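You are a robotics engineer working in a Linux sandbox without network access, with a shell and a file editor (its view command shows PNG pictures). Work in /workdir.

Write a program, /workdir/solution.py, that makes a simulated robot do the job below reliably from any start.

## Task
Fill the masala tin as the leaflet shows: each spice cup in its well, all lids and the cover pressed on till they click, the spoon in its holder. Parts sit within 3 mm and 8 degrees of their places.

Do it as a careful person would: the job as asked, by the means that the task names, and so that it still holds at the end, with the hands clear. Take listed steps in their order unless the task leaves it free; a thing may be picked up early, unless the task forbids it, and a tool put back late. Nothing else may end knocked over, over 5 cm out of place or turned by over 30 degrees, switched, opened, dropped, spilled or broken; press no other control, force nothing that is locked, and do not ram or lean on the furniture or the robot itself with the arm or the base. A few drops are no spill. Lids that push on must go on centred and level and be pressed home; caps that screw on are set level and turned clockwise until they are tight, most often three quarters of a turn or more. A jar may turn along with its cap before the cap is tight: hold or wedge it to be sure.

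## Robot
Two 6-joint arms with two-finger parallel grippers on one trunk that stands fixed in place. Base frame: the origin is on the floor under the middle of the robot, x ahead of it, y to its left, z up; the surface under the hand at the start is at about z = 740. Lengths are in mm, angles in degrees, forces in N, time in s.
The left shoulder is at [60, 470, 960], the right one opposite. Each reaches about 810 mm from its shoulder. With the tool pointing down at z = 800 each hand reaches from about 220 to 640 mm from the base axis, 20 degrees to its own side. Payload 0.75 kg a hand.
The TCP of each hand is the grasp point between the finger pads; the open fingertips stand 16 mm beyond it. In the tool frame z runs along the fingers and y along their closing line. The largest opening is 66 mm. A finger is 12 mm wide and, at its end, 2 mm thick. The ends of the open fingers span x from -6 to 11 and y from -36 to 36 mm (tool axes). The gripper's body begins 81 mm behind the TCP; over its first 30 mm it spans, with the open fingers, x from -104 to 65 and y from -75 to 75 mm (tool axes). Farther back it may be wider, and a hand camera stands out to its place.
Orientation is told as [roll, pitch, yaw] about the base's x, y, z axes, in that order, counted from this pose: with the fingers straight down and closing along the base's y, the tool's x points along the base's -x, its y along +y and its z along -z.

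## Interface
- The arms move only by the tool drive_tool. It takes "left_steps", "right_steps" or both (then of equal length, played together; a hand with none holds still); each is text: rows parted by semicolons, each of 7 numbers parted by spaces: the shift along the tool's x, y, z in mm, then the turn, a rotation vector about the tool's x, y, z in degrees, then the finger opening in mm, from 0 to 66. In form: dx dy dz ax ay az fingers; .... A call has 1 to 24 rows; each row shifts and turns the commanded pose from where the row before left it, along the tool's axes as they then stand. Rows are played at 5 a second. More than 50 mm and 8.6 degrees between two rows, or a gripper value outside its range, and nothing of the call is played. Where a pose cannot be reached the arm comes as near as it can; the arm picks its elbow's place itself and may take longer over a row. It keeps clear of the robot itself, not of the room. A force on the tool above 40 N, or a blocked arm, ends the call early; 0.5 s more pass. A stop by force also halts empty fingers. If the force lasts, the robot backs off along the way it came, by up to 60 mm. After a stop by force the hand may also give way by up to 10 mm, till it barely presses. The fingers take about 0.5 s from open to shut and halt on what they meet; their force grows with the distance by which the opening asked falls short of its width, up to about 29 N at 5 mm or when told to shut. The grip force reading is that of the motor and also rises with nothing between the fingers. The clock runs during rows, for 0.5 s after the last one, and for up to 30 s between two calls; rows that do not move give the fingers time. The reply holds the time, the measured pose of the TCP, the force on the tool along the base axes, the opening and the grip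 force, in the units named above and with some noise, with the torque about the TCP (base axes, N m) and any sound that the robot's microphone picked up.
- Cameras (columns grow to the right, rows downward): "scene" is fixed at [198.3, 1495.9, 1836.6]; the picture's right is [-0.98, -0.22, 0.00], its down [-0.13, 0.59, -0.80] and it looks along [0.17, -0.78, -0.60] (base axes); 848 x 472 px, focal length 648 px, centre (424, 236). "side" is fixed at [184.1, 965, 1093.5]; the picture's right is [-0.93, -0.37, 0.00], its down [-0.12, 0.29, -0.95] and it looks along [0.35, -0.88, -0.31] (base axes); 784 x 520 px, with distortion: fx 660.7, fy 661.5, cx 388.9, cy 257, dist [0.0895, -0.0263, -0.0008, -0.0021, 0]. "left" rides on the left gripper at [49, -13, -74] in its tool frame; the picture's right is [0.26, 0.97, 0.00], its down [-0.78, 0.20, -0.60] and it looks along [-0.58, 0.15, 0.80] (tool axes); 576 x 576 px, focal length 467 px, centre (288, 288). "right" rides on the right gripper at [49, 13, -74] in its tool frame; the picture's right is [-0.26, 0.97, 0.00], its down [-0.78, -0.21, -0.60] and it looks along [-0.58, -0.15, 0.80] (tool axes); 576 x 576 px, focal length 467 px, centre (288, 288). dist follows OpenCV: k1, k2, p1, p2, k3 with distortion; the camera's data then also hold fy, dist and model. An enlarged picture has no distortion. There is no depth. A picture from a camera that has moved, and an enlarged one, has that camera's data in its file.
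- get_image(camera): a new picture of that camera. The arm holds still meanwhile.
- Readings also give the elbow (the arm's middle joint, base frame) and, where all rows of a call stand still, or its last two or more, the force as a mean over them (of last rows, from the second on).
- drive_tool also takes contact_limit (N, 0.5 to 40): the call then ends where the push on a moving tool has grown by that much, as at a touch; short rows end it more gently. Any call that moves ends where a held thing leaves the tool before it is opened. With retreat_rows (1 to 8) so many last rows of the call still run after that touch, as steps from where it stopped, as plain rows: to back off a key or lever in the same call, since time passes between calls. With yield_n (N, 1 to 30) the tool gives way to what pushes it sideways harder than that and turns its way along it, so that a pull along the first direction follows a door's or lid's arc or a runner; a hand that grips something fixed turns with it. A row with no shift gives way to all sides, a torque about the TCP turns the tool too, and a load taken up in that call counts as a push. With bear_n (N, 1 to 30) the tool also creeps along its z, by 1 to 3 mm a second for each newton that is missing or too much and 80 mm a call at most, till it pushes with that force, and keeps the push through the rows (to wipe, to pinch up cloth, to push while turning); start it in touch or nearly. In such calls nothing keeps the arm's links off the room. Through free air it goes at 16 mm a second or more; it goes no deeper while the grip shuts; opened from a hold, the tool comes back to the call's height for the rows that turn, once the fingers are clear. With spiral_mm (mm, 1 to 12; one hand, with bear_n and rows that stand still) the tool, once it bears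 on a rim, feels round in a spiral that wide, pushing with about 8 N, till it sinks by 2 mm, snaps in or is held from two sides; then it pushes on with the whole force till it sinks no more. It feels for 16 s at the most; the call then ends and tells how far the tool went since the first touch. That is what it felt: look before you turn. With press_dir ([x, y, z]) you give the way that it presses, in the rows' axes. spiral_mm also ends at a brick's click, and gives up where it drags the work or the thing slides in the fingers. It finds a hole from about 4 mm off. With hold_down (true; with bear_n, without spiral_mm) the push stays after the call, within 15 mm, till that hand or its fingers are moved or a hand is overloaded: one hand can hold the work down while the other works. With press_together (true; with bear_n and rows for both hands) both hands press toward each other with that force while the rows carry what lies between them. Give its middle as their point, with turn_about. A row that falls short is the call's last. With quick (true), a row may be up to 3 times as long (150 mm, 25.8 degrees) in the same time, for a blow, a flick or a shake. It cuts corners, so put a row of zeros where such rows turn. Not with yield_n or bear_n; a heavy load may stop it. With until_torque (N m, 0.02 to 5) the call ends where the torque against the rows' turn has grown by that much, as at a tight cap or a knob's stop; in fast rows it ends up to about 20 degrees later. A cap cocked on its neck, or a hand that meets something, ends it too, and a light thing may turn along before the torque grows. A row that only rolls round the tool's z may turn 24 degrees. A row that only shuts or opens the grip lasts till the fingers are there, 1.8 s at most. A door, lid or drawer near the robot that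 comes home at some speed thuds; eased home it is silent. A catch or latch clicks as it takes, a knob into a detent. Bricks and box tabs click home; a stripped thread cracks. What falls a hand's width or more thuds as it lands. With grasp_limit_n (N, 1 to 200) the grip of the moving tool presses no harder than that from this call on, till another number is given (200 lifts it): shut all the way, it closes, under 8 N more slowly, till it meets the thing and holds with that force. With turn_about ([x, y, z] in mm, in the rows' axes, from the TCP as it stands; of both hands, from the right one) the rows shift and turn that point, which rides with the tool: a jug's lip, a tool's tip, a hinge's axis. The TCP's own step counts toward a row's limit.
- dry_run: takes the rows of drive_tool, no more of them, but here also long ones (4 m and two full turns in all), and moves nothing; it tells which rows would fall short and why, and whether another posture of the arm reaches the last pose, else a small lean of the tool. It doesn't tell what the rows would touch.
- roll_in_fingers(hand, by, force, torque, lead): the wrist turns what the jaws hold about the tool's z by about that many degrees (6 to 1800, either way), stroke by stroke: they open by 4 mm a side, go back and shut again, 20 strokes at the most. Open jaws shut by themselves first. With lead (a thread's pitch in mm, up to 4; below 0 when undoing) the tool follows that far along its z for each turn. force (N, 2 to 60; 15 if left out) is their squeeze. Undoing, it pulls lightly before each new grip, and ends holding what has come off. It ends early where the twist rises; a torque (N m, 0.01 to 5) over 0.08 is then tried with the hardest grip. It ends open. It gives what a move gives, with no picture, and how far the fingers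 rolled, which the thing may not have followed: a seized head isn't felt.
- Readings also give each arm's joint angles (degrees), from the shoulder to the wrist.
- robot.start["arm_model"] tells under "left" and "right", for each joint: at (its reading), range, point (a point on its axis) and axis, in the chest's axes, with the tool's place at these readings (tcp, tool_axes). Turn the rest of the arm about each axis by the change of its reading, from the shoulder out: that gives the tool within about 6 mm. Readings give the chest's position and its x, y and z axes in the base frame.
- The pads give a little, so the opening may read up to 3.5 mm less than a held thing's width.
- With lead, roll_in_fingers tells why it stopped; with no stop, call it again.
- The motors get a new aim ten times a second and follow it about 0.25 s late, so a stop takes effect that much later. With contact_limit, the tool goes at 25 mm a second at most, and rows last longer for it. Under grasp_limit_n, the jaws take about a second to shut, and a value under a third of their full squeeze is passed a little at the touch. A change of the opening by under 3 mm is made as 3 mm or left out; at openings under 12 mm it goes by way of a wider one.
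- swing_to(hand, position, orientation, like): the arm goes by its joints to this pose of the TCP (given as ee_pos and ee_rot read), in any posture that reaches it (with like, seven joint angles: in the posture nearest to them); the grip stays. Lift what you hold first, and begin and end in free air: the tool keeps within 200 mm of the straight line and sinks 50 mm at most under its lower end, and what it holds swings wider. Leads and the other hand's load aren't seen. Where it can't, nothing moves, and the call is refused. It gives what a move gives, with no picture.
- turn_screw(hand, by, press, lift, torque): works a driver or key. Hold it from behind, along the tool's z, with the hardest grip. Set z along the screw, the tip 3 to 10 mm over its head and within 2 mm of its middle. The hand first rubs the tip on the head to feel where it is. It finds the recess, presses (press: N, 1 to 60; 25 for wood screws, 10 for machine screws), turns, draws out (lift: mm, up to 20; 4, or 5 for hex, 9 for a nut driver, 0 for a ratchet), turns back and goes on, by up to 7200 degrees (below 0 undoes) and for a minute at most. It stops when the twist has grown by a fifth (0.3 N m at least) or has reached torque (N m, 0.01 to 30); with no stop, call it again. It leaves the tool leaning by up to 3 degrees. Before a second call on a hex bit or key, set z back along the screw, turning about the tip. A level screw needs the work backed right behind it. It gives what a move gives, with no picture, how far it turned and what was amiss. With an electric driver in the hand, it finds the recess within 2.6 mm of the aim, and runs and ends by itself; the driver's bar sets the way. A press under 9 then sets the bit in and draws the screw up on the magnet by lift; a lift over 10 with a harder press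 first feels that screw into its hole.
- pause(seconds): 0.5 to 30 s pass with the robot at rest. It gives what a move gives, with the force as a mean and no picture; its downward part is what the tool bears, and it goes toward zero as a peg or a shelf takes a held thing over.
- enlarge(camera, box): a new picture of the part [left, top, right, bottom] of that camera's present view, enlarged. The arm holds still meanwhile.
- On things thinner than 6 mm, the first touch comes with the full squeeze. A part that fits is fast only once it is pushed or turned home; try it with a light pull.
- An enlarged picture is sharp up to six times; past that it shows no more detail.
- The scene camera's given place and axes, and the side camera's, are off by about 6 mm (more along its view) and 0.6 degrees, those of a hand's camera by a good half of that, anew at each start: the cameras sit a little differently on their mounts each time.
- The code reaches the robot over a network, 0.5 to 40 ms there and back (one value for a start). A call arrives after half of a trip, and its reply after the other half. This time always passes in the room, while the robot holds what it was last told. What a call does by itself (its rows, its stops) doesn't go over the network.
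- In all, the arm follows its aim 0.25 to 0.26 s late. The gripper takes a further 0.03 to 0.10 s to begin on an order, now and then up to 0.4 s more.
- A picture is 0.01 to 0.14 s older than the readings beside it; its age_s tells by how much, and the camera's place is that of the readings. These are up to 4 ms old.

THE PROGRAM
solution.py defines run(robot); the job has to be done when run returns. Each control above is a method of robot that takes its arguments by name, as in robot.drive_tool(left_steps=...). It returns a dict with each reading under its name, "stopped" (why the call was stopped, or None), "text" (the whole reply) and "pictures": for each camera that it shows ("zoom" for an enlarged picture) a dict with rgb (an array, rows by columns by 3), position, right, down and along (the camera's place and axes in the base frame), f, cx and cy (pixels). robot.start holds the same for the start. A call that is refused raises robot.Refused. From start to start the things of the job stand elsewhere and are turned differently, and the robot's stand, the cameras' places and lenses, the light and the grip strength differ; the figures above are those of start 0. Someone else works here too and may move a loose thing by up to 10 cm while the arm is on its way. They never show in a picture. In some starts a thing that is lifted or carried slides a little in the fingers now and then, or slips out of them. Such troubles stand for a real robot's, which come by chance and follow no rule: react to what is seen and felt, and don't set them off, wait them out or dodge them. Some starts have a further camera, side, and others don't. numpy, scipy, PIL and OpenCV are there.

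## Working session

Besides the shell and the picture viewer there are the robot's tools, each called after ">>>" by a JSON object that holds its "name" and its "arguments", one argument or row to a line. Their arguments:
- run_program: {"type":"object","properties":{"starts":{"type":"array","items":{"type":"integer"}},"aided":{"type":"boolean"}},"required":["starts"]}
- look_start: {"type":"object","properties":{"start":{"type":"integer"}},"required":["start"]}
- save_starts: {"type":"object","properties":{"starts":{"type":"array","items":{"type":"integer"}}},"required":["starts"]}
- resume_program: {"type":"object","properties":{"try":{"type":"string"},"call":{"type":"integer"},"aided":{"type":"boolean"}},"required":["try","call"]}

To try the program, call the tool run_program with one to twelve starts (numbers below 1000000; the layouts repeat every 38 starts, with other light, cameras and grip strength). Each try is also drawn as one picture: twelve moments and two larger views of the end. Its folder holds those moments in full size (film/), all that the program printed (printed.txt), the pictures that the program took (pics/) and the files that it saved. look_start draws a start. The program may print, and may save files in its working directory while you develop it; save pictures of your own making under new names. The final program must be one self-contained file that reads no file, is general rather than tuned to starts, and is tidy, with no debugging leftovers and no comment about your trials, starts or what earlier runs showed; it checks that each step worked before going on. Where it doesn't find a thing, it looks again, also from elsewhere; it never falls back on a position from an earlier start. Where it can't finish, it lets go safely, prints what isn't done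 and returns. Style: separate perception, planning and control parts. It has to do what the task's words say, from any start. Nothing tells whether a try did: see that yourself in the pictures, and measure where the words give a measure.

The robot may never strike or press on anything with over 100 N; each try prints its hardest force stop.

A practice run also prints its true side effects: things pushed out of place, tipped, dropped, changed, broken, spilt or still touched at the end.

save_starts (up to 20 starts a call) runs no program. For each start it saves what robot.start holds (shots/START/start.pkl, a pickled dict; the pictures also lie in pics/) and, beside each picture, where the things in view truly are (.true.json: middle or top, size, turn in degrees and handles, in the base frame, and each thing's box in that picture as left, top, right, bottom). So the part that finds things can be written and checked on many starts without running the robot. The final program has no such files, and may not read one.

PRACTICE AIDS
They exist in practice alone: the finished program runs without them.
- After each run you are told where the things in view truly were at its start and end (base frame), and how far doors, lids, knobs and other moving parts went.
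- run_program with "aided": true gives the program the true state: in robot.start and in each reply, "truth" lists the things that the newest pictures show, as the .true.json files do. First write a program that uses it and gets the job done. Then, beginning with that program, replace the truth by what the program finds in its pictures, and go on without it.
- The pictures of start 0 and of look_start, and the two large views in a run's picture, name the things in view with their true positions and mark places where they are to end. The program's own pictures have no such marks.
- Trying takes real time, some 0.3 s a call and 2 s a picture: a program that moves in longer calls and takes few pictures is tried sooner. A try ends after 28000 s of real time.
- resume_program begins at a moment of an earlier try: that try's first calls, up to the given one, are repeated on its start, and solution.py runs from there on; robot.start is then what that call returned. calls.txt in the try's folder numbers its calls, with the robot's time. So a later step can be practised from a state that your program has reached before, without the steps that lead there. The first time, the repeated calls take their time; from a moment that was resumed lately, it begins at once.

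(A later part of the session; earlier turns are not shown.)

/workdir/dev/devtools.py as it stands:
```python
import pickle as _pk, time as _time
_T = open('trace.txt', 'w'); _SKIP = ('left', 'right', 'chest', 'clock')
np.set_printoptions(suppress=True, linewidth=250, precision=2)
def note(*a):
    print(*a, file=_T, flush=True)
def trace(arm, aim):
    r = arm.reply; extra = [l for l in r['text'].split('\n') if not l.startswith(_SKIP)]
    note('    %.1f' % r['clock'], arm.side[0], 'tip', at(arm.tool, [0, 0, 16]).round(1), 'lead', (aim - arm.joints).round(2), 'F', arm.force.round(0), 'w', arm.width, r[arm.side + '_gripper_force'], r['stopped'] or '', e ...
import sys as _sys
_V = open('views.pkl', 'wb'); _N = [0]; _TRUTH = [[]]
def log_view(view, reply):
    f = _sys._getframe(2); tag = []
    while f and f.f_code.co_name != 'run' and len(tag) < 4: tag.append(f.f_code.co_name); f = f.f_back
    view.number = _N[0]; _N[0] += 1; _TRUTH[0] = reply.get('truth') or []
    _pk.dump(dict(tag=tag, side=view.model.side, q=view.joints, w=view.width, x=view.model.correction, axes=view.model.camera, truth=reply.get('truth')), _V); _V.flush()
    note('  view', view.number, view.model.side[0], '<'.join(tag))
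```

```bash
cd /workdir && cat build.sh && wc -l src/*.py && cat src/50_job.py
```

```text
#!/bin/sh
cd /workdir
if [ "$1" = final ]; then cat src/*.py | grep -v '# DEV$' > solution.py; else cat src/*.py dev/devtools.py $1 > solution.py; fi
python -m py_compile solution.py && wc -l solution.py
  194 src/10_geometry.py
  319 src/20_perception.py
  260 src/22_shapes.py
   54 src/24_calibration.py
  160 src/26_scene.py
  283 src/30_planning.py
  154 src/40_control.py
  453 src/50_job.py
 1877 total
# =============================================================================
# The job
# =============================================================================

SURVEY = np.array([(17, -14, 104, 0, 105, 0), (10, 15, 72, 0, 99, 0), (32, 15, 72, 0, 99, 0),
                   (55, 15, 72, 0, 99, 0), (55, -14, 104, 0, 105, 0)], float)
WIDER_SURVEY = np.array([(-8, -14, 104, 0, 105, 0), (-12, 20, 64, 0, 92, 0), (4, 20, 64, 0, 88, 0),
                         (22, 20, 64, 0, 88, 0), (44, 5, 82, 0, 100, 0), (36, -20, 108, 0, 112, 0)], float)
REST = SURVEY[0]


class Job:
    def __init__(self, robot):
        self.arms = [Arm(robot, 'left'), Arm(robot, 'right')]
        self.models = [arm.model for arm in self.arms]
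        self.scene = Scene()
        self.tin = self.scene.tin
        self.calibration = Calibration(self.models)
        self.at_work = self.arms[0]
        self.stand = 0  # counts the places where the tin has stood
        self.plan = None  # of the latest grip
        self.pressed, self.missed = set(), set()

    # ---- Moving

    def travel(self, arm, joints, opening=None):
        """Takes an arm through the free air; the other one makes room first."""
        if arm is not self.at_work:
            self.travel(self.at_work, REST)
            self.at_work = arm
        if not np.isfinite(joints).all():
            raise Setback('a pose is beyond reach')
        arm.follow(route(arm.model, self.scene, arm.joints, joints, self.spheres(arm), bool(arm.load)), opening)

    @staticmethod
    def spheres(arm):
        load = at(arm.held, arm.load.body[::4]) if arm.load else np.empty((0, 3))
        return np.vstack([hand_spheres(66), np.c_[load, np.zeros(len(load))]])

    def over(self, arm, tool):
        return arm.model.raised(tool, lift_needed(self.scene, tool, self.spheres(arm)))

    def travel_over(self, arm, tool, opening=None):
        self.travel(arm, arm.model.joints(self.over(arm, tool)), opening)

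    def nearest_arm(self, point):
        return min(self.arms, key=lambda arm: arm.model.distance(point))

    # ---- Looking

    def look_at(self, arm, point, distances, slant=0.0, like=None, roll=None):
        """Views a point from a slant off the vertical, with the joints like some others or the hand so rolled."""
        tools, rays = viewpoints(arm.model, point, distances, (400, 110) if arm.load else (288, 200))
        costs = (np.abs(np.degrees(np.arccos(-rays[:, 2])) - slant) / 30) ** 2 + 0.2 * strain(arm.model, tools)
        costs += lift_needed(self.scene, tools, self.spheres(arm)) + norm(tools[:, :3, 3] - point, axis=1) / 500
        if roll is None:
            costs += 0.4 * effort(arm.model, tools, arm.joints if like is None else like)
        else:
            costs += np.abs(arm.model.joints(tools)[:, 5] - roll) / 40
        if arm.load:
            costs += 200 * (1 - (tools @ arm.held)[:, 2, 2])
        if not len(tools):
            raise Setback('there is no place to look from')
        self.travel_over(arm, tools[np.argmin(costs)], None if arm.load else 66)
        return self.look_past_load(arm, arm.look())

    @staticmethod
    def look_past_load(arm, view):
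        for part in arm.load.opaque if arm.load else ():
            view.hide(at(view.tool @ arm.held, part))
        return view

    def sweep(self, arm, postures):
        views = []
        for joints in postures:
            self.travel(arm, joints, 66)
            views.append(arm.look())
        return views

    def look_round(self, things, views):
        """Looks for things of one kind in some views, adding new ones of the whole table while they aren't found."""
        sweeps = itertools.product((WIDER_SURVEY, SURVEY) if len(views) > 4 else (SURVEY, WIDER_SURVEY), self.arms)
        while not self.scene.find(things, views):
            postures, arm = next(sweeps, (None, None))
            if arm is None:
                return False
            if not arm.load:
                views += self.sweep(arm, postures)
        return True

    def search(self, things, views):
        if not self.look_round(things, views):
            raise Setback('the %s was not found' % things[0].name)

    def inspect(self, arm, thing, like=None):
        """Takes a close look at a thing, and gives the view; if the thing isn't there, looks round for it."""
        slant = 45 if isinstance(thing, Spoon) else 20
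        views = []
        for distances, roll in ((thing.close, None), ((330, 380), 0), ((330, 380), 100)):
            view = self.look_at(arm, at(thing.pose, UP * thing.above / 2), distances, slant, like, roll)
            if self.scene.locate(thing, view) or (thing.state != SEATED and self.scene.find([thing], [view])):
                return view
            views.append(view)
        self.tin.contents.pop(thing, None)
        if thing.state != WAITING or not self.look_round([thing], views):
            thing.state = FALLEN
        raise Setback('the %s is not where it was' % thing.name)

    def seek(self, thing):
        """Finds a thing that may have fallen, looking from new sides until the plainest sighting stays the same."""
        spot = at(level(thing.pose), UP * 20)
        arm = self.nearest_arm(spot)
        views = [self.look_at(arm, spot, (330, 380), 25, roll=roll) for roll in (-100, 100)] + self.sweep(arm, SURVEY)
        self.search([thing], views)
        for rolls in ((-70, 70), (0, 140), (-140, -35), (35, 105)):
            before = at(thing.pose, [thing.middle, thing.middle + UP * 30])
            arm = self.nearest_arm(before[0])
            views += [self.look_at(arm, before[0], thing.close, 28, roll=roll) for roll in rolls]
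            self.search([thing], views)
            if norm(at(thing.pose, [thing.middle, thing.middle + UP * 30]) - before) < 15:
                return next((view for view in views[:-3:-1] if self.scene.locate(thing, view)), views[-1])
        raise Setback('the %s was not made out' % thing.name)

    def find_tin(self, arm):
        """Makes sure of the tin's place and of its turn."""
        for roll in (None, 60, -60):
            if self.scene.track_tin(self.look_at(arm, at(self.tin.pose, UP * 40), (300, 350), roll=roll)):
                return self.find_holder(arm)
        self.search([self.tin], [])
        self.scene.holder_known = False
        raise Setback('the tin had been moved')

    def find_holder(self, arm):
        places = at(self.tin.pose, 160 * towards([0, 120, 240, 60, 180, 300]) + UP * 36)
        for place in itertools.takewhile(lambda _: not self.scene.holder_known, places):
            self.scene.track_tin(self.look_at(arm, place, (280, 330)))
        if not self.scene.holder_known:
            raise Setback('the spoon holder was not found')

    def calibrate(self, arm, rolls):
        """Views the tin with the hand rolled several ways, to learn where hand and camera truly are."""
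        for roll in rolls:
            before = self.tin.pose
            view = self.look_at(arm, at(before, UP * 40), (230, 280, 330), roll=roll)
            seen = self.scene.track_tin(view, Tin.spread)
            if seen and seen.share > 0.3:
                self.stand += apart(seen.pose, before) > 25
                self.calibration.add(view, seen, self.stand)
                self.refit([view], self.tin.pose)

    def refit(self, views, tin):
        """Solves the calibration anew, and sets the tin where the first of the views then shows it."""
        relative = inverse(views[0].pose) @ tin
        self.calibration.solve()
        Thing.sightings.cache_clear()
        for view in views:
            view.place()
        self.tin.move(level(views[0].pose @ relative))

    def survey(self):
        left, right = self.arms
        views = self.sweep(right, SURVEY[::-1]) + self.sweep(left, SURVEY)
        for model in self.models:
            own = [view for view in views if view.model is model]
            model.camera_gains *= white_balance(own)
            self.calibration.add_fingers(own)
        self.search([self.tin], views)
        for view in sorted(views, key=lambda view: -apart(view.pose, self.tin.pose)):
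            for seen in self.tin.sightings(view, False)[:1]:
                self.calibration.add(view, seen, self.stand)
                self.refit([view, *views], seen.pose)
        for arm in self.arms:
            self.calibrate(arm, (-100, 0, 100))
        for view in views:
            view.place()
        for group in self.scene.groups:
            self.search(group, views)
        self.scene.map_table(views)
        self.bring_tin_near()
        for arm in (right, left):
            self.calibrate(arm, (-140, -70, 0, 70, 140))
        self.find_holder(left)

    # ---- Handling

    def bring_tin_near(self):
        """Slides the tin to where both hands reach into it."""
        spot = better_place_for_tin(self.models, self.scene)
        if spot is None:
            return
        arm = min(self.arms, key=lambda arm: drag_poses(arm, self.scene, spot)[0])
        cost, start, end = drag_poses(arm, self.scene, spot)
        if cost > HOPELESS / 3:
            return
        before = self.tin.pose
        self.travel_over(arm, start, 66)
        arm.line(shifted(start, UP * 28))
        if not self.scene.track_tin(arm.look()) or apart(before, self.tin.pose) > 8:
            self.find_tin(arm)
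            return self.bring_tin_near()
        arm.fingers(14)
        arm.line(start)
        arm.line(end, step=8, free=False)
        self.tin.move(shifted(self.tin.pose, spot - at(before)))
        self.stand += 1
        arm.line(blend(end, start, 12 / apart(end, start)))
        self.scene.holder_known = False
        self.find_tin(arm)

    def grip(self, arm, thing, seat):
        self.plan = plan = plan_grip(arm, self.scene, thing, seat)
        note('pick', thing.name, arm.side, round(plan.cost, 2), arm.model.joints(plan.tool), 'lean', round(np.degrees(np.arctan2(plan.held[0, 2], -plan.held[2, 2]))), plan.hold[:2], plan.direct, 'at', at(thing.pose), round(tilt(thing.pose)))  # DEV
        if plan.cost > HOPELESS:
            self.miss(thing, 'there is no way to grip the %s')
        ahead, tool = inverse(thing.pose) @ [approach(thing, plan), plan.tool]
        arm.anchor()
        self.travel_over(arm, thing.pose @ ahead, plan.hold.opening)
        arm.line(thing.pose @ ahead)
        spread = (3.5, 3.5, 3.5, 3, 3, 0) if thing.state == FALLEN else (2.5, 2.5, 2, 2, 2, 0)
        seen = fit(thing.outline_under_hand, [arm.look()], thing.pose, spread)
        note('  before grip', round(seen.support, 2), round(seen.share, 2), at(seen.pose) - at(thing.pose), round(tilt(seen.pose), 1))  # DEV
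        if not seen.good(0.32, 0.2):
            self.miss(thing, 'the %s is no longer under the hand')
        thing.pose = seen.pose
        arm.settle(thing.pose @ ahead, within=(1.5, 1.5, 4))
        arm.line(thing.pose @ tool, step=6, free=thing.state != FALLEN)
        arm.settle(thing.pose @ tool, within=(1.3, 1.3, 1.3), tries=3)
        arm.fingers(0, grasp_limit_n=plan.hold.squeeze)
        arm.load, arm.held = thing, plan.held
        self.check_width(arm)

    def miss(self, thing, trouble):
        """A thing that is missed twice may not stand as it seems to."""
        if thing in self.missed:
            thing.state = FALLEN
        self.missed.add(thing)
        raise Setback(trouble % thing.name)

    def lift(self, arm):
        arm.load.state = CARRIED if self.plan.direct else FALLEN
        self.pressed.discard(arm.load)
        arm.rise(25, step=6, free=False)
        arm.rise(25)
        self.check_load(arm)

    def gripping(self, arm):
        width = self.plan.hold.width
        return abs(arm.width - width) < 2.5 + width / 15

    def check_width(self, arm):
        if not self.gripping(arm):
            raise Setback('the fingers do not hold the %s' % arm.load.name)

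    def check_load(self, arm):
        """Sees how the load lies in the fingers; gives the view."""
        self.check_width(arm)
        view = arm.look()
        held = pose_in_hand(arm.load, view, arm.held)
        if held is not None:
            arm.held = held
        arm.load.pose = arm.tool @ arm.held
        return self.look_past_load(arm, view)

    def hover(self, arm, seat, height):
        """Holds the load at a height over its seat, by what the camera shows of both."""
        for _ in range(6):
            hidden = arm.load.state == LOWERED and isinstance(arm.load, Spoon)  # its end merges with the holder
            before, view = self.tin.pose, self.look_past_load(arm, arm.look()) if hidden else self.check_load(arm)
            arm.load.state = LOWERED
            if lay_over(self.tin.outline, view, before)[-1] > 0.08:
                if not self.scene.track_tin(view) or apart(before, self.tin.pose) > 12 or not self.scene.holder_known:
                    raise Setback('the tin is not where it was')
            goal = self.tin.pose @ shifted(seat, UP * height) @ inverse(arm.held)
            foot = at(arm.held, -UP * arm.load.below)
            off = at(goal, foot) - at(arm.tool, foot)
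            note('  hover', height, off, round(gap(goal, arm.tool)[1], 1))  # DEV
            if norm(off) > 6:
                if norm(off[:2]) > 8:
                    arm.line(shifted(goal, UP * max(-off[2], 0)))
                arm.line(goal, step=10)
                continue
            arm.settle(goal, foot, (0.8, 0.8, 2.5))
            if norm(off) < 3:
                return
        raise Setback('the %s does not come to rest over its seat' % arm.load.name)

    def set_down(self, arm, seat):
        thing = arm.load
        entry, drop, _ = SEATINGS[type(thing)]
        cost, spin = Grips(thing, self.plan.hold).placing(arm, self.scene, self.tin.pose @ seat, arm.held)
        note('place', thing.name, cost, spin)  # DEV
        if not self.plan.direct or cost[0] > self.plan.cost + 3 * DETOUR:
            self.lay_aside(arm)
            raise Setback('the %s needs another grip' % thing.name)
        seat = seat @ spun(spin)[0]
        mouth = at(self.tin.pose @ seat, UP * (entry - thing.below))
        over = self.over(arm, self.tin.pose @ seat @ inverse(arm.held))
        spoon, sunk = isinstance(thing, Spoon), drop + min(4.5, 0.55 * entry)
        for outwards in (0, 2.5, -2.5, 0) if spoon else (0, 0, 0, 0):
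            self.travel_over(arm, seat_in_view(arm.model, over, mouth) if spoon else over)
            thing.state = ARRIVED
            aim = shifted(seat, (outwards, 0, 0))
            self.hover(arm, aim, entry + 5)
            goal = self.tin.pose @ shifted(aim, UP * drop) @ inverse(arm.held)
            arm.clicked = False
            arm.line(goal, step=3, free=False)
            note('  lowered', at(arm.tool @ arm.held) - at(goal @ arm.held), arm.force)  # DEV
            self.check_load(arm)
            inside = inverse(self.tin.pose @ seat) @ thing.pose
            note('  sunk', at(inside), round(tilt(inside), 1))  # DEV
            if arm.clicked or (inside[2, 3] < sunk and norm(inside[:2, 3]) < 6 and tilt(inside) < 5):
                return
            arm.rise(entry + 5, step=6, free=False)
        if spoon:  # anything else can be let go and looked at
            raise Setback('the spoon does not go into its holder')

    def press_home(self, arm):
        """Presses the load until it clicks. One that stays silent twice had clicked before."""
        thing = arm.load
        arm.press(SEATINGS[type(thing)].press, at(arm.held))
        home = arm.clicked or thing in self.pressed
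        self.pressed.add(thing)
        return home

    def let_go(self, arm):
        arm.load.pose = arm.tool @ arm.held
        arm.load = arm.held = None
        arm.fingers(self.plan.hold.release)
        arm.rise(30, step=8)

    def lay_aside(self, arm):
        goal = laying_pose(arm, self.scene)
        if goal is None:
            raise Setback('there is no room to lay the %s down' % arm.load.name)
        note('lay', at(goal @ arm.held), round(tilt(goal @ arm.held)))  # DEV
        arm.load.state = FALLEN
        self.travel_over(arm, goal)
        self.check_load(arm)
        lowest = at(goal @ arm.held, arm.load.body)[:, 2].min()
        arm.line(shifted(goal, UP * (TABLE + 1 - lowest)), step=8, free=False)
        self.let_go(arm)

    def sits(self, thing, seat, view):
        """Tells whether a thing that has just been located in a view sits in its seat."""
        if apart(thing.pose, self.tin.pose @ seat) > 15:
            return False
        pose = thing.pose
        if not self.scene.track_tin(view):
            raise Setback('the tin is not where it was')
        thing.pose, inside = pose, inverse(self.tin.pose) @ pose
        off, sight = at(pose - self.tin.pose @ seat, -UP * thing.below), unit(at(pose - view.pose))
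        distance, angle = norm(off - 0.6 * (off @ sight) * sight), gap(inside, seat)[1]  # depth is judged less well
        note('confirm', thing.name, at(inside) - at(seat), round(tilt(inside), 1), round(angle, 1))  # DEV
        return (distance < 5 and angle < 5) if isinstance(thing, Spoon) else (distance < 3 and tilt(inside) < 6)

    def choose_arm(self, thing, seat):
        """The better arm to bring a thing to its seat, and its joints at the grip."""
        plans = {arm: plan_grip(arm, self.scene, thing, self.tin.pose @ seat) for arm in self.arms}
        arm = min(plans, key=lambda arm: plans[arm].cost)
        if np.isfinite(plans[arm].cost):
            return arm, arm.model.joints(plans[arm].tool)
        return self.nearest_arm(at(thing.pose)), None

    def fetch(self, thing, seat):
        """Brings a thing to its seat, unless it sits there; it is still held if it has to be pressed."""
        if thing.state == FALLEN:
            sits = self.sits(thing, seat, self.seek(thing))
            self.bring_tin_near()
            arm, _ = self.choose_arm(thing, seat)
        else:
            self.bring_tin_near()
            arm, joints = self.choose_arm(thing, seat)
            sits = self.sits(thing, seat, self.inspect(arm, thing, joints))
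        if not sits or SEATINGS[type(thing)].press:
            self.grip(arm, thing, self.tin.pose @ seat)
        arm.clicked = False
        if not sits:
            self.lift(arm)
            self.set_down(arm, seat)

    def try_to_install(self, thing, seat):
        contents = self.tin.contents
        if thing not in contents:
            if self.at_work.load:
                self.find_tin(self.at_work)
                self.set_down(self.at_work, seat)
            else:
                self.fetch(thing, seat)
            home = not SEATINGS[type(thing)].press or self.press_home(self.at_work)
            thing.state = SEATED
            if self.at_work.load:
                self.let_go(self.at_work)
            if not home:
                raise Setback('the %s did not click' % thing.name)
            contents[thing], thing.pose = seat, self.tin.pose @ seat
        if not self.sits(thing, seat, self.inspect(self.at_work, thing)):
            del contents[thing]
            raise Setback('the %s is not home' % thing.name)
        contents[thing] = frame([*at(inverse(self.tin.pose) @ thing.pose)[:2], seat[2, 3]])

    def recover(self):
        """Opens fingers that have lost their load."""
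        arm = self.at_work
        if arm.load and not self.gripping(arm):
            arm.load.state = FALLEN
            self.let_go(arm)

    def persist(self, step, *arguments, tries=9):
        """Repeats a step until it works."""
        for left in reversed(range(tries)):
            try:
                self.recover()
                return step(*arguments)
            except Setback as setback:
                note('SETBACK', setback)  # DEV
                print('setback:', setback)  # DEV
                if not left:
                    raise

    def install(self, thing, well=0):
        note('=====', thing.name, well)  # DEV
        self.persist(self.try_to_install, thing, self.tin.seat(thing, well))

    def fill(self):
        scene = self.scene
        self.persist(self.survey, tries=2)
        for well, cup in scene.cups.items():
            self.install(cup, well)
        self.persist(self.bring_tin_near)
        seats = [self.tin.pose @ self.tin.seat(Lid(), well) for well in range(len(Tin.wells))]
        lids = share_out(self.arms, scene, scene.lids, seats)
        for well in scene.cups:
            self.install(lids[well], well)
        self.install(scene.cover)
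        self.install(scene.spoon)

    def withdraw(self):
        if self.at_work.load:
            self.lay_aside(self.at_work)
        self.travel(self.at_work, REST, 66)

    def undone(self):
        return [thing.name for group in self.scene.groups for thing in group if thing not in self.tin.contents]


def run(robot):
    job = Job(robot)
    for step in (job.fill, lambda: job.persist(job.withdraw)):
        try:
            step()
        except (Setback, robot.Refused) as trouble:
            print('Giving up:', trouble)
    print('Not done: ' + ', '.join(job.undone()) if job.undone() else 'The tin is filled and closed.')
```

```bash
cd /workdir && cat src/26_scene.py && cat dev/exp9.py dev/devtools.py
```

```text
# ---- The scene

class Scene:
    """Where the things are, what is bare table, and what else stands up from it."""

    def __init__(self):
        self.tin, self.cover, self.spoon = Tin(), Cover(), Spoon()
        self.cups = {well: Cup(spice) for spice, well in LEAFLET}
        self.lids = [Lid() for _ in LEAFLET]
        self.groups = [list(self.cups.values()), self.lids, [self.cover], [self.spoon]]
        self.holder_known = False  # the wells look the same every sixth of a turn; only the holder tells the turn
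        self.edge = np.inf  # x of the table's near edge
        self.room = np.zeros(GRID.shape[:2])
        self.easel = np.empty((0, 5))

    def known(self, but=()):
        things = itertools.chain([self.tin], *self.groups)
        return [thing for thing in things if thing.pose is not None and thing not in but]

    def under(self, seat):
        return [cup for cup in self.cups.values() if cup.pose is not None and apart(cup.pose, seat) < 10]

    def find(self, things, views):
        """Looks all over some views for things of one kind. Tells whether all were found."""
        found, fallen = [], things[0].state == FALLEN
        sightings = [(view, seen) for view in views for seen in things[0].sightings(view, fallen)]
        for thing in things:
            taken = [other for other in self.known(but=things) + found if type(other) is type(thing)]
            if thing.name == 'rock salt cup' and not fallen:  # from one side an empty steel well looks just like it
                taken.append(self.tin)
            options = {}
            for view, seen in sightings:
                unlikeness = thing.unlikeness(view, seen.pose)
                if unlikeness >= 1:
                    continue
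                if fallen:
                    if self.may_lie(thing, seen.pose, taken):
                        support = borne_out(thing.outline, views, seen.pose)
                        if support > 0.5:
                            options[seen] = support - 0.1 * unlikeness - apart(seen.pose, thing.pose) / 4000
                elif all(apart(seen.pose, other.pose) > other.radius + 8 for other in taken):
                    options[seen] = seen.score - 0.2 * unlikeness - gap(view.pose, seen.pose)[0] / 2500
            self.options = options  # DEV
            if options:
                thing.pose = max(options, key=options.get).pose
                found.append(thing)
            note('  find', thing.name, len(options), options and at(thing.pose).round())  # DEV
        return len(found) == len(things)

    def may_lie(self, thing, pose, alike):
        """Tells whether a thing can have come to rest so: apart from its like and the easel, and not in mid-air."""
        middle = at(pose, thing.middle)
        if any(norm(middle - at(other.pose, other.middle)) < 14 for other in alike):
            return False
        if any(apart(pose, other.pose) < other.radius + 45 for other in self.known(but=[thing])):
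            return True
        on_easel = np.any(norm(self.easel[:, :2] - middle[:2], axis=1) < self.easel[:, 3])
        return at(pose, thing.body)[:, 2].min() < TABLE + 22 and not on_easel

    @staticmethod
    def locate(thing, view):
        """Brings a thing's pose up to date if a view shows it about where it was. Tells whether it does."""
        seen = thing.sight(view, at(thing.pose))
        note('  locate', thing.name, seen and (round(seen.support, 2), at(seen.pose), round(tilt(seen.pose), 1)))  # DEV
        if not seen or thing.unlikeness(view, seen.pose) >= 1:
            return False
        expected = gap(seen.pose, thing.pose)[0] < 4 and angle_between(seen.pose[:3, 2], thing.pose[:3, 2]) < 4
        if expected or seen.support > thing.least_support + 0.08:
            thing.pose = seen.pose
            return True
        return False

    def track_tin(self, view, spread=(3, 3, 2, 0.5, 0.5, 1.5)):
        """Brings the tin's pose up to date from a view, and gives the sighting; None if the view doesn't show it."""
        tin = self.tin
        seen = fit(tin.outline, [view], level(tin.pose), spread)
        note('  tin', round(seen.support, 2), round(seen.share, 2), at(seen.pose), round(heading(seen.pose[:3, 0]), 1), round(tilt(seen.pose), 1))  # DEV
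        if not seen.good(0.36 if apart(seen.pose, tin.pose) < 2.5 else 0.45, 0.05):
            sightings = [tin.sight(view, spot) for spot in [at(tin.pose), *tin.spots(view)]]
            seen = max(filter(None, sightings), key=lambda sighting: sighting.score, default=None)
            note('  tin again', seen and (round(seen.support, 2), round(seen.share, 2), at(seen.pose), round(heading(seen.pose[:3, 0]), 1)))  # DEV
            if not seen:
                return None
        distance, angle = gap(seen.pose, tin.pose)
        self.holder_known &= distance < 25 and angle < 12
        tin.move(seen.pose)
        for pose in () if self.holder_known else seen.pose @ spun(range(0, 360, 60)):
            if len(tin.holder_outline(at(inverse(pose) @ view.pose))) > 35:
                if fit(tin.holder_outline, [view], pose, (1, 1, 0.3, 0, 0, 0), 12).good(0.45, 0.8):
                    tin.move(pose)
                    self.holder_known = True
                    note('  holder', heading(pose[:3, 0]))  # DEV
        return seen

    def hulls(self, views):
        """Bodies that enclose the things of the job, and the tin also where it stood in some earlier views."""
        tins = [self.tin.pose] + [seen.pose for view in views for seen in self.tin.sightings(view, False)]
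        places = [(thing, thing.pose) for thing in self.known(but=[self.tin])] + [(self.tin, pose) for pose in tins]
        holders = [pose @ turned for pose in tins for turned in spun(range(0, 360, 60))]
        hulls = [at(pose, lathe((thing.radius + 5, -thing.below), (thing.radius + 5, thing.above)))
                 for thing, pose in places]
        return hulls + [at(pose, Tin.holder + lathe((14, 0), (14, -36))) for pose in holders]

    def map_table(self, views):
        """Tells bare wood from the mats, the floor and the leaflet on its easel."""
        in_view, seen, wood, paper = np.zeros((4, *GRID.shape[:2]))
        hulls = self.hulls(views)
        for view in map(copy.copy, views):
            in_view += view.from_above(TABLE)[1]
            for hull in hulls:
                view.hide(hull)
            colours, shown = view.from_above(TABLE)
            red, green, blue = np.moveaxis(np.log((colours + 3) / (WOOD + 3)), -1, 0)
            warmth, light = red - blue, (red + green + blue) / 3
            seen += shown
            wood += shown & (warmth > -0.2) & (warmth < 0.4) & (light > -0.9)
            paper += shown & (warmth < -0.3) & (red - green > -0.4) & (light > 0)
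        blocked = cv2.morphologyEx(np.uint8((in_view == 0) | (wood < 0.5 * seen)), cv2.MORPH_OPEN, np.ones((4, 4)))
        edge = np.argmax(blocked[:, np.abs(GRID[0, :, 1]) < 550].mean(1) < 0.25)
        self.edge = GRID[edge, 0, 0]
        blocked[:edge + 8] = 0
        self.room = cv2.distanceTransform(np.pad(1 - blocked[1:-1, 1:-1], 1), cv2.DIST_L2, 0) * CELL
        leaflet = np.uint8((paper > 0.5 * seen) & (wood == 0) & (GRID[..., 0] > self.tin.pose[0, 3]))
        leaflet = cv2.morphologyEx(leaflet, cv2.MORPH_CLOSE, np.ones((25, 25)))
        leaflet = cv2.morphologyEx(leaflet, cv2.MORPH_OPEN, np.ones((9, 75)))
        heights = np.minimum(1.3 * CELL * np.cumsum(np.maximum.accumulate(leaflet, 0), 0), 240)[::12, ::12]
        self.easel = np.array([(x, y, -np.inf, 17, TABLE + height) for (x, y, _), height
                               in zip(GRID[::12, ::12][heights > 0], heights[heights > 0])]).reshape(-1, 5)

    def room_at(self, points, but=()):
        """How far places on the table are from the mats and from all else on it."""
        cells = np.clip(np.rint((points - GRID[0, 0])[..., :2] / CELL).astype(int), 0, np.subtract(self.room.shape, 1))
        rooms = [norm((points - at(thing.pose))[..., :2], axis=-1) - thing.radius - 8 for thing in self.known(but)]
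        return np.min([self.room[cells[..., 0], cells[..., 1]], *rooms], 0)

    def columns(self, but=()):
        """All that stands on the table as upright tubes: x, y, inner and outer radius, top."""
        rows = [(*at(self.tin.pose, Tin.holder)[:2], -np.inf, 8, TABLE + 36)]
        for thing in self.known(but):
            for inner, outer, height in thing.tubes:
                x, y, top = at(thing.pose, UP * height)
                rows.append((x, y, inner or -np.inf, outer, top + outer * np.sin(np.radians(tilt(thing.pose)))))
        return np.vstack([rows, self.easel])


def pose_in_hand(thing, view, held):
    """How a thing lies between the fingers now, given how it lay before; None if it isn't there."""
    view = view.from_tool()
    spreads = np.array([(0.3, 0.2, 0.3, 0.5, 1, 0), (3, 0.7, 3, 1.5, 6, 0), (1, 0.4, 1, 1, 3, 0)])
    if abs(held[1, 0]) > 0.7:  # the fingers close along the thing's x
        spreads = spreads[:, [1, 0, 2, 4, 3, 5]]
    same = fit(thing.outline, [view], held, spreads[0], 12)
    slid = fit(thing.outline, [view], held, spreads[1], 300)
    slid = fit(thing.outline, [view], slid.pose, spreads[2], 30)
    note('  in hand', round(same.support, 2), round(slid.support, 2), round(slid.share, 2), at(held), at(slid.pose), turn_vector((inverse(held) @ slid.pose)[:3, :3]))  # DEV
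    if thing.state in (ARRIVED, LOWERED) and same.support > max(slid.support - 0.1, 0.4):
        return held
    return slid.pose if slid.support > 0.4 else None



_install = Job.install; _rng = []; _count = [0]
def _moving_install(self, thing, well=0):
    global better_place_for_tin
    if not _rng:
        _rng.append(np.random.default_rng(int(abs(self.arms[0].robot.start['left_ee_pos'][0]) * 10)))
        _rng.append({int(_rng[0].integers(0, 7)), int(_rng[0].integers(7, 14)), int(_rng[0].integers(14, 16))})
    rng = _rng[0]; tin = self.tin; k = _count[0]; _count[0] += 1
    if k in _rng[1]:
        before = tin.pose
        for _ in range(500):
            d = towards(rng.uniform(0, 360)) * rng.uniform(35, 100)
            if min(self.scene.room_at(at(before) + d * t, but=[tin, *tin.contents]) for t in (0.5, 1)) > 104 and at(before)[0] + d[0] > self.scene.edge + 90: break
        if k == 15: tin.move(shifted(before, -d))
        else:
            old = better_place_for_tin; better_place_for_tin = lambda *a: at(before) + d
            self.bring_tin_near(); better_place_for_tin = old
            note('TEST MOVED', at(before), at(tin.pose)); tin.move(before); self.scene.holder_known = True
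        print('moved', k, d.round())
    _install(self, thing, well)
Job.install = _moving_install
import pickle as _pk, time as _time
_T = open('trace.txt', 'w'); _SKIP = ('left', 'right', 'chest', 'clock')
np.set_printoptions(suppress=True, linewidth=250, precision=2)
def note(*a):
    print(*a, file=_T, flush=True)
def trace(arm, aim):
    r = arm.reply; extra = [l for l in r['text'].split('\n') if not l.startswith(_SKIP)]
    note('    %.1f' % r['clock'], arm.side[0], 'tip', at(arm.tool, [0, 0, 16]).round(1), 'lead', (aim - arm.joints).round(2), 'F', arm.force.round(0), 'w', arm.width, r[arm.side + '_gripper_force'], r['stopped'] or '', extra or '')
import sys as _sys
_V = open('views.pkl', 'wb'); _N = [0]; _TRUTH = [[]]
def log_view(view, reply):
    f = _sys._getframe(2); tag = []
    while f and f.f_code.co_name != 'run' and len(tag) < 4: tag.append(f.f_code.co_name); f = f.f_back
    view.number = _N[0]; _N[0] += 1; _TRUTH[0] = reply.get('truth') or []
    _pk.dump(dict(tag=tag, side=view.model.side, q=view.joints, w=view.width, x=view.model.correction, axes=view.model.camera, truth=reply.get('truth')), _V); _V.flush()
    note('  view', view.number, view.model.side[0], '<'.join(tag))
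```

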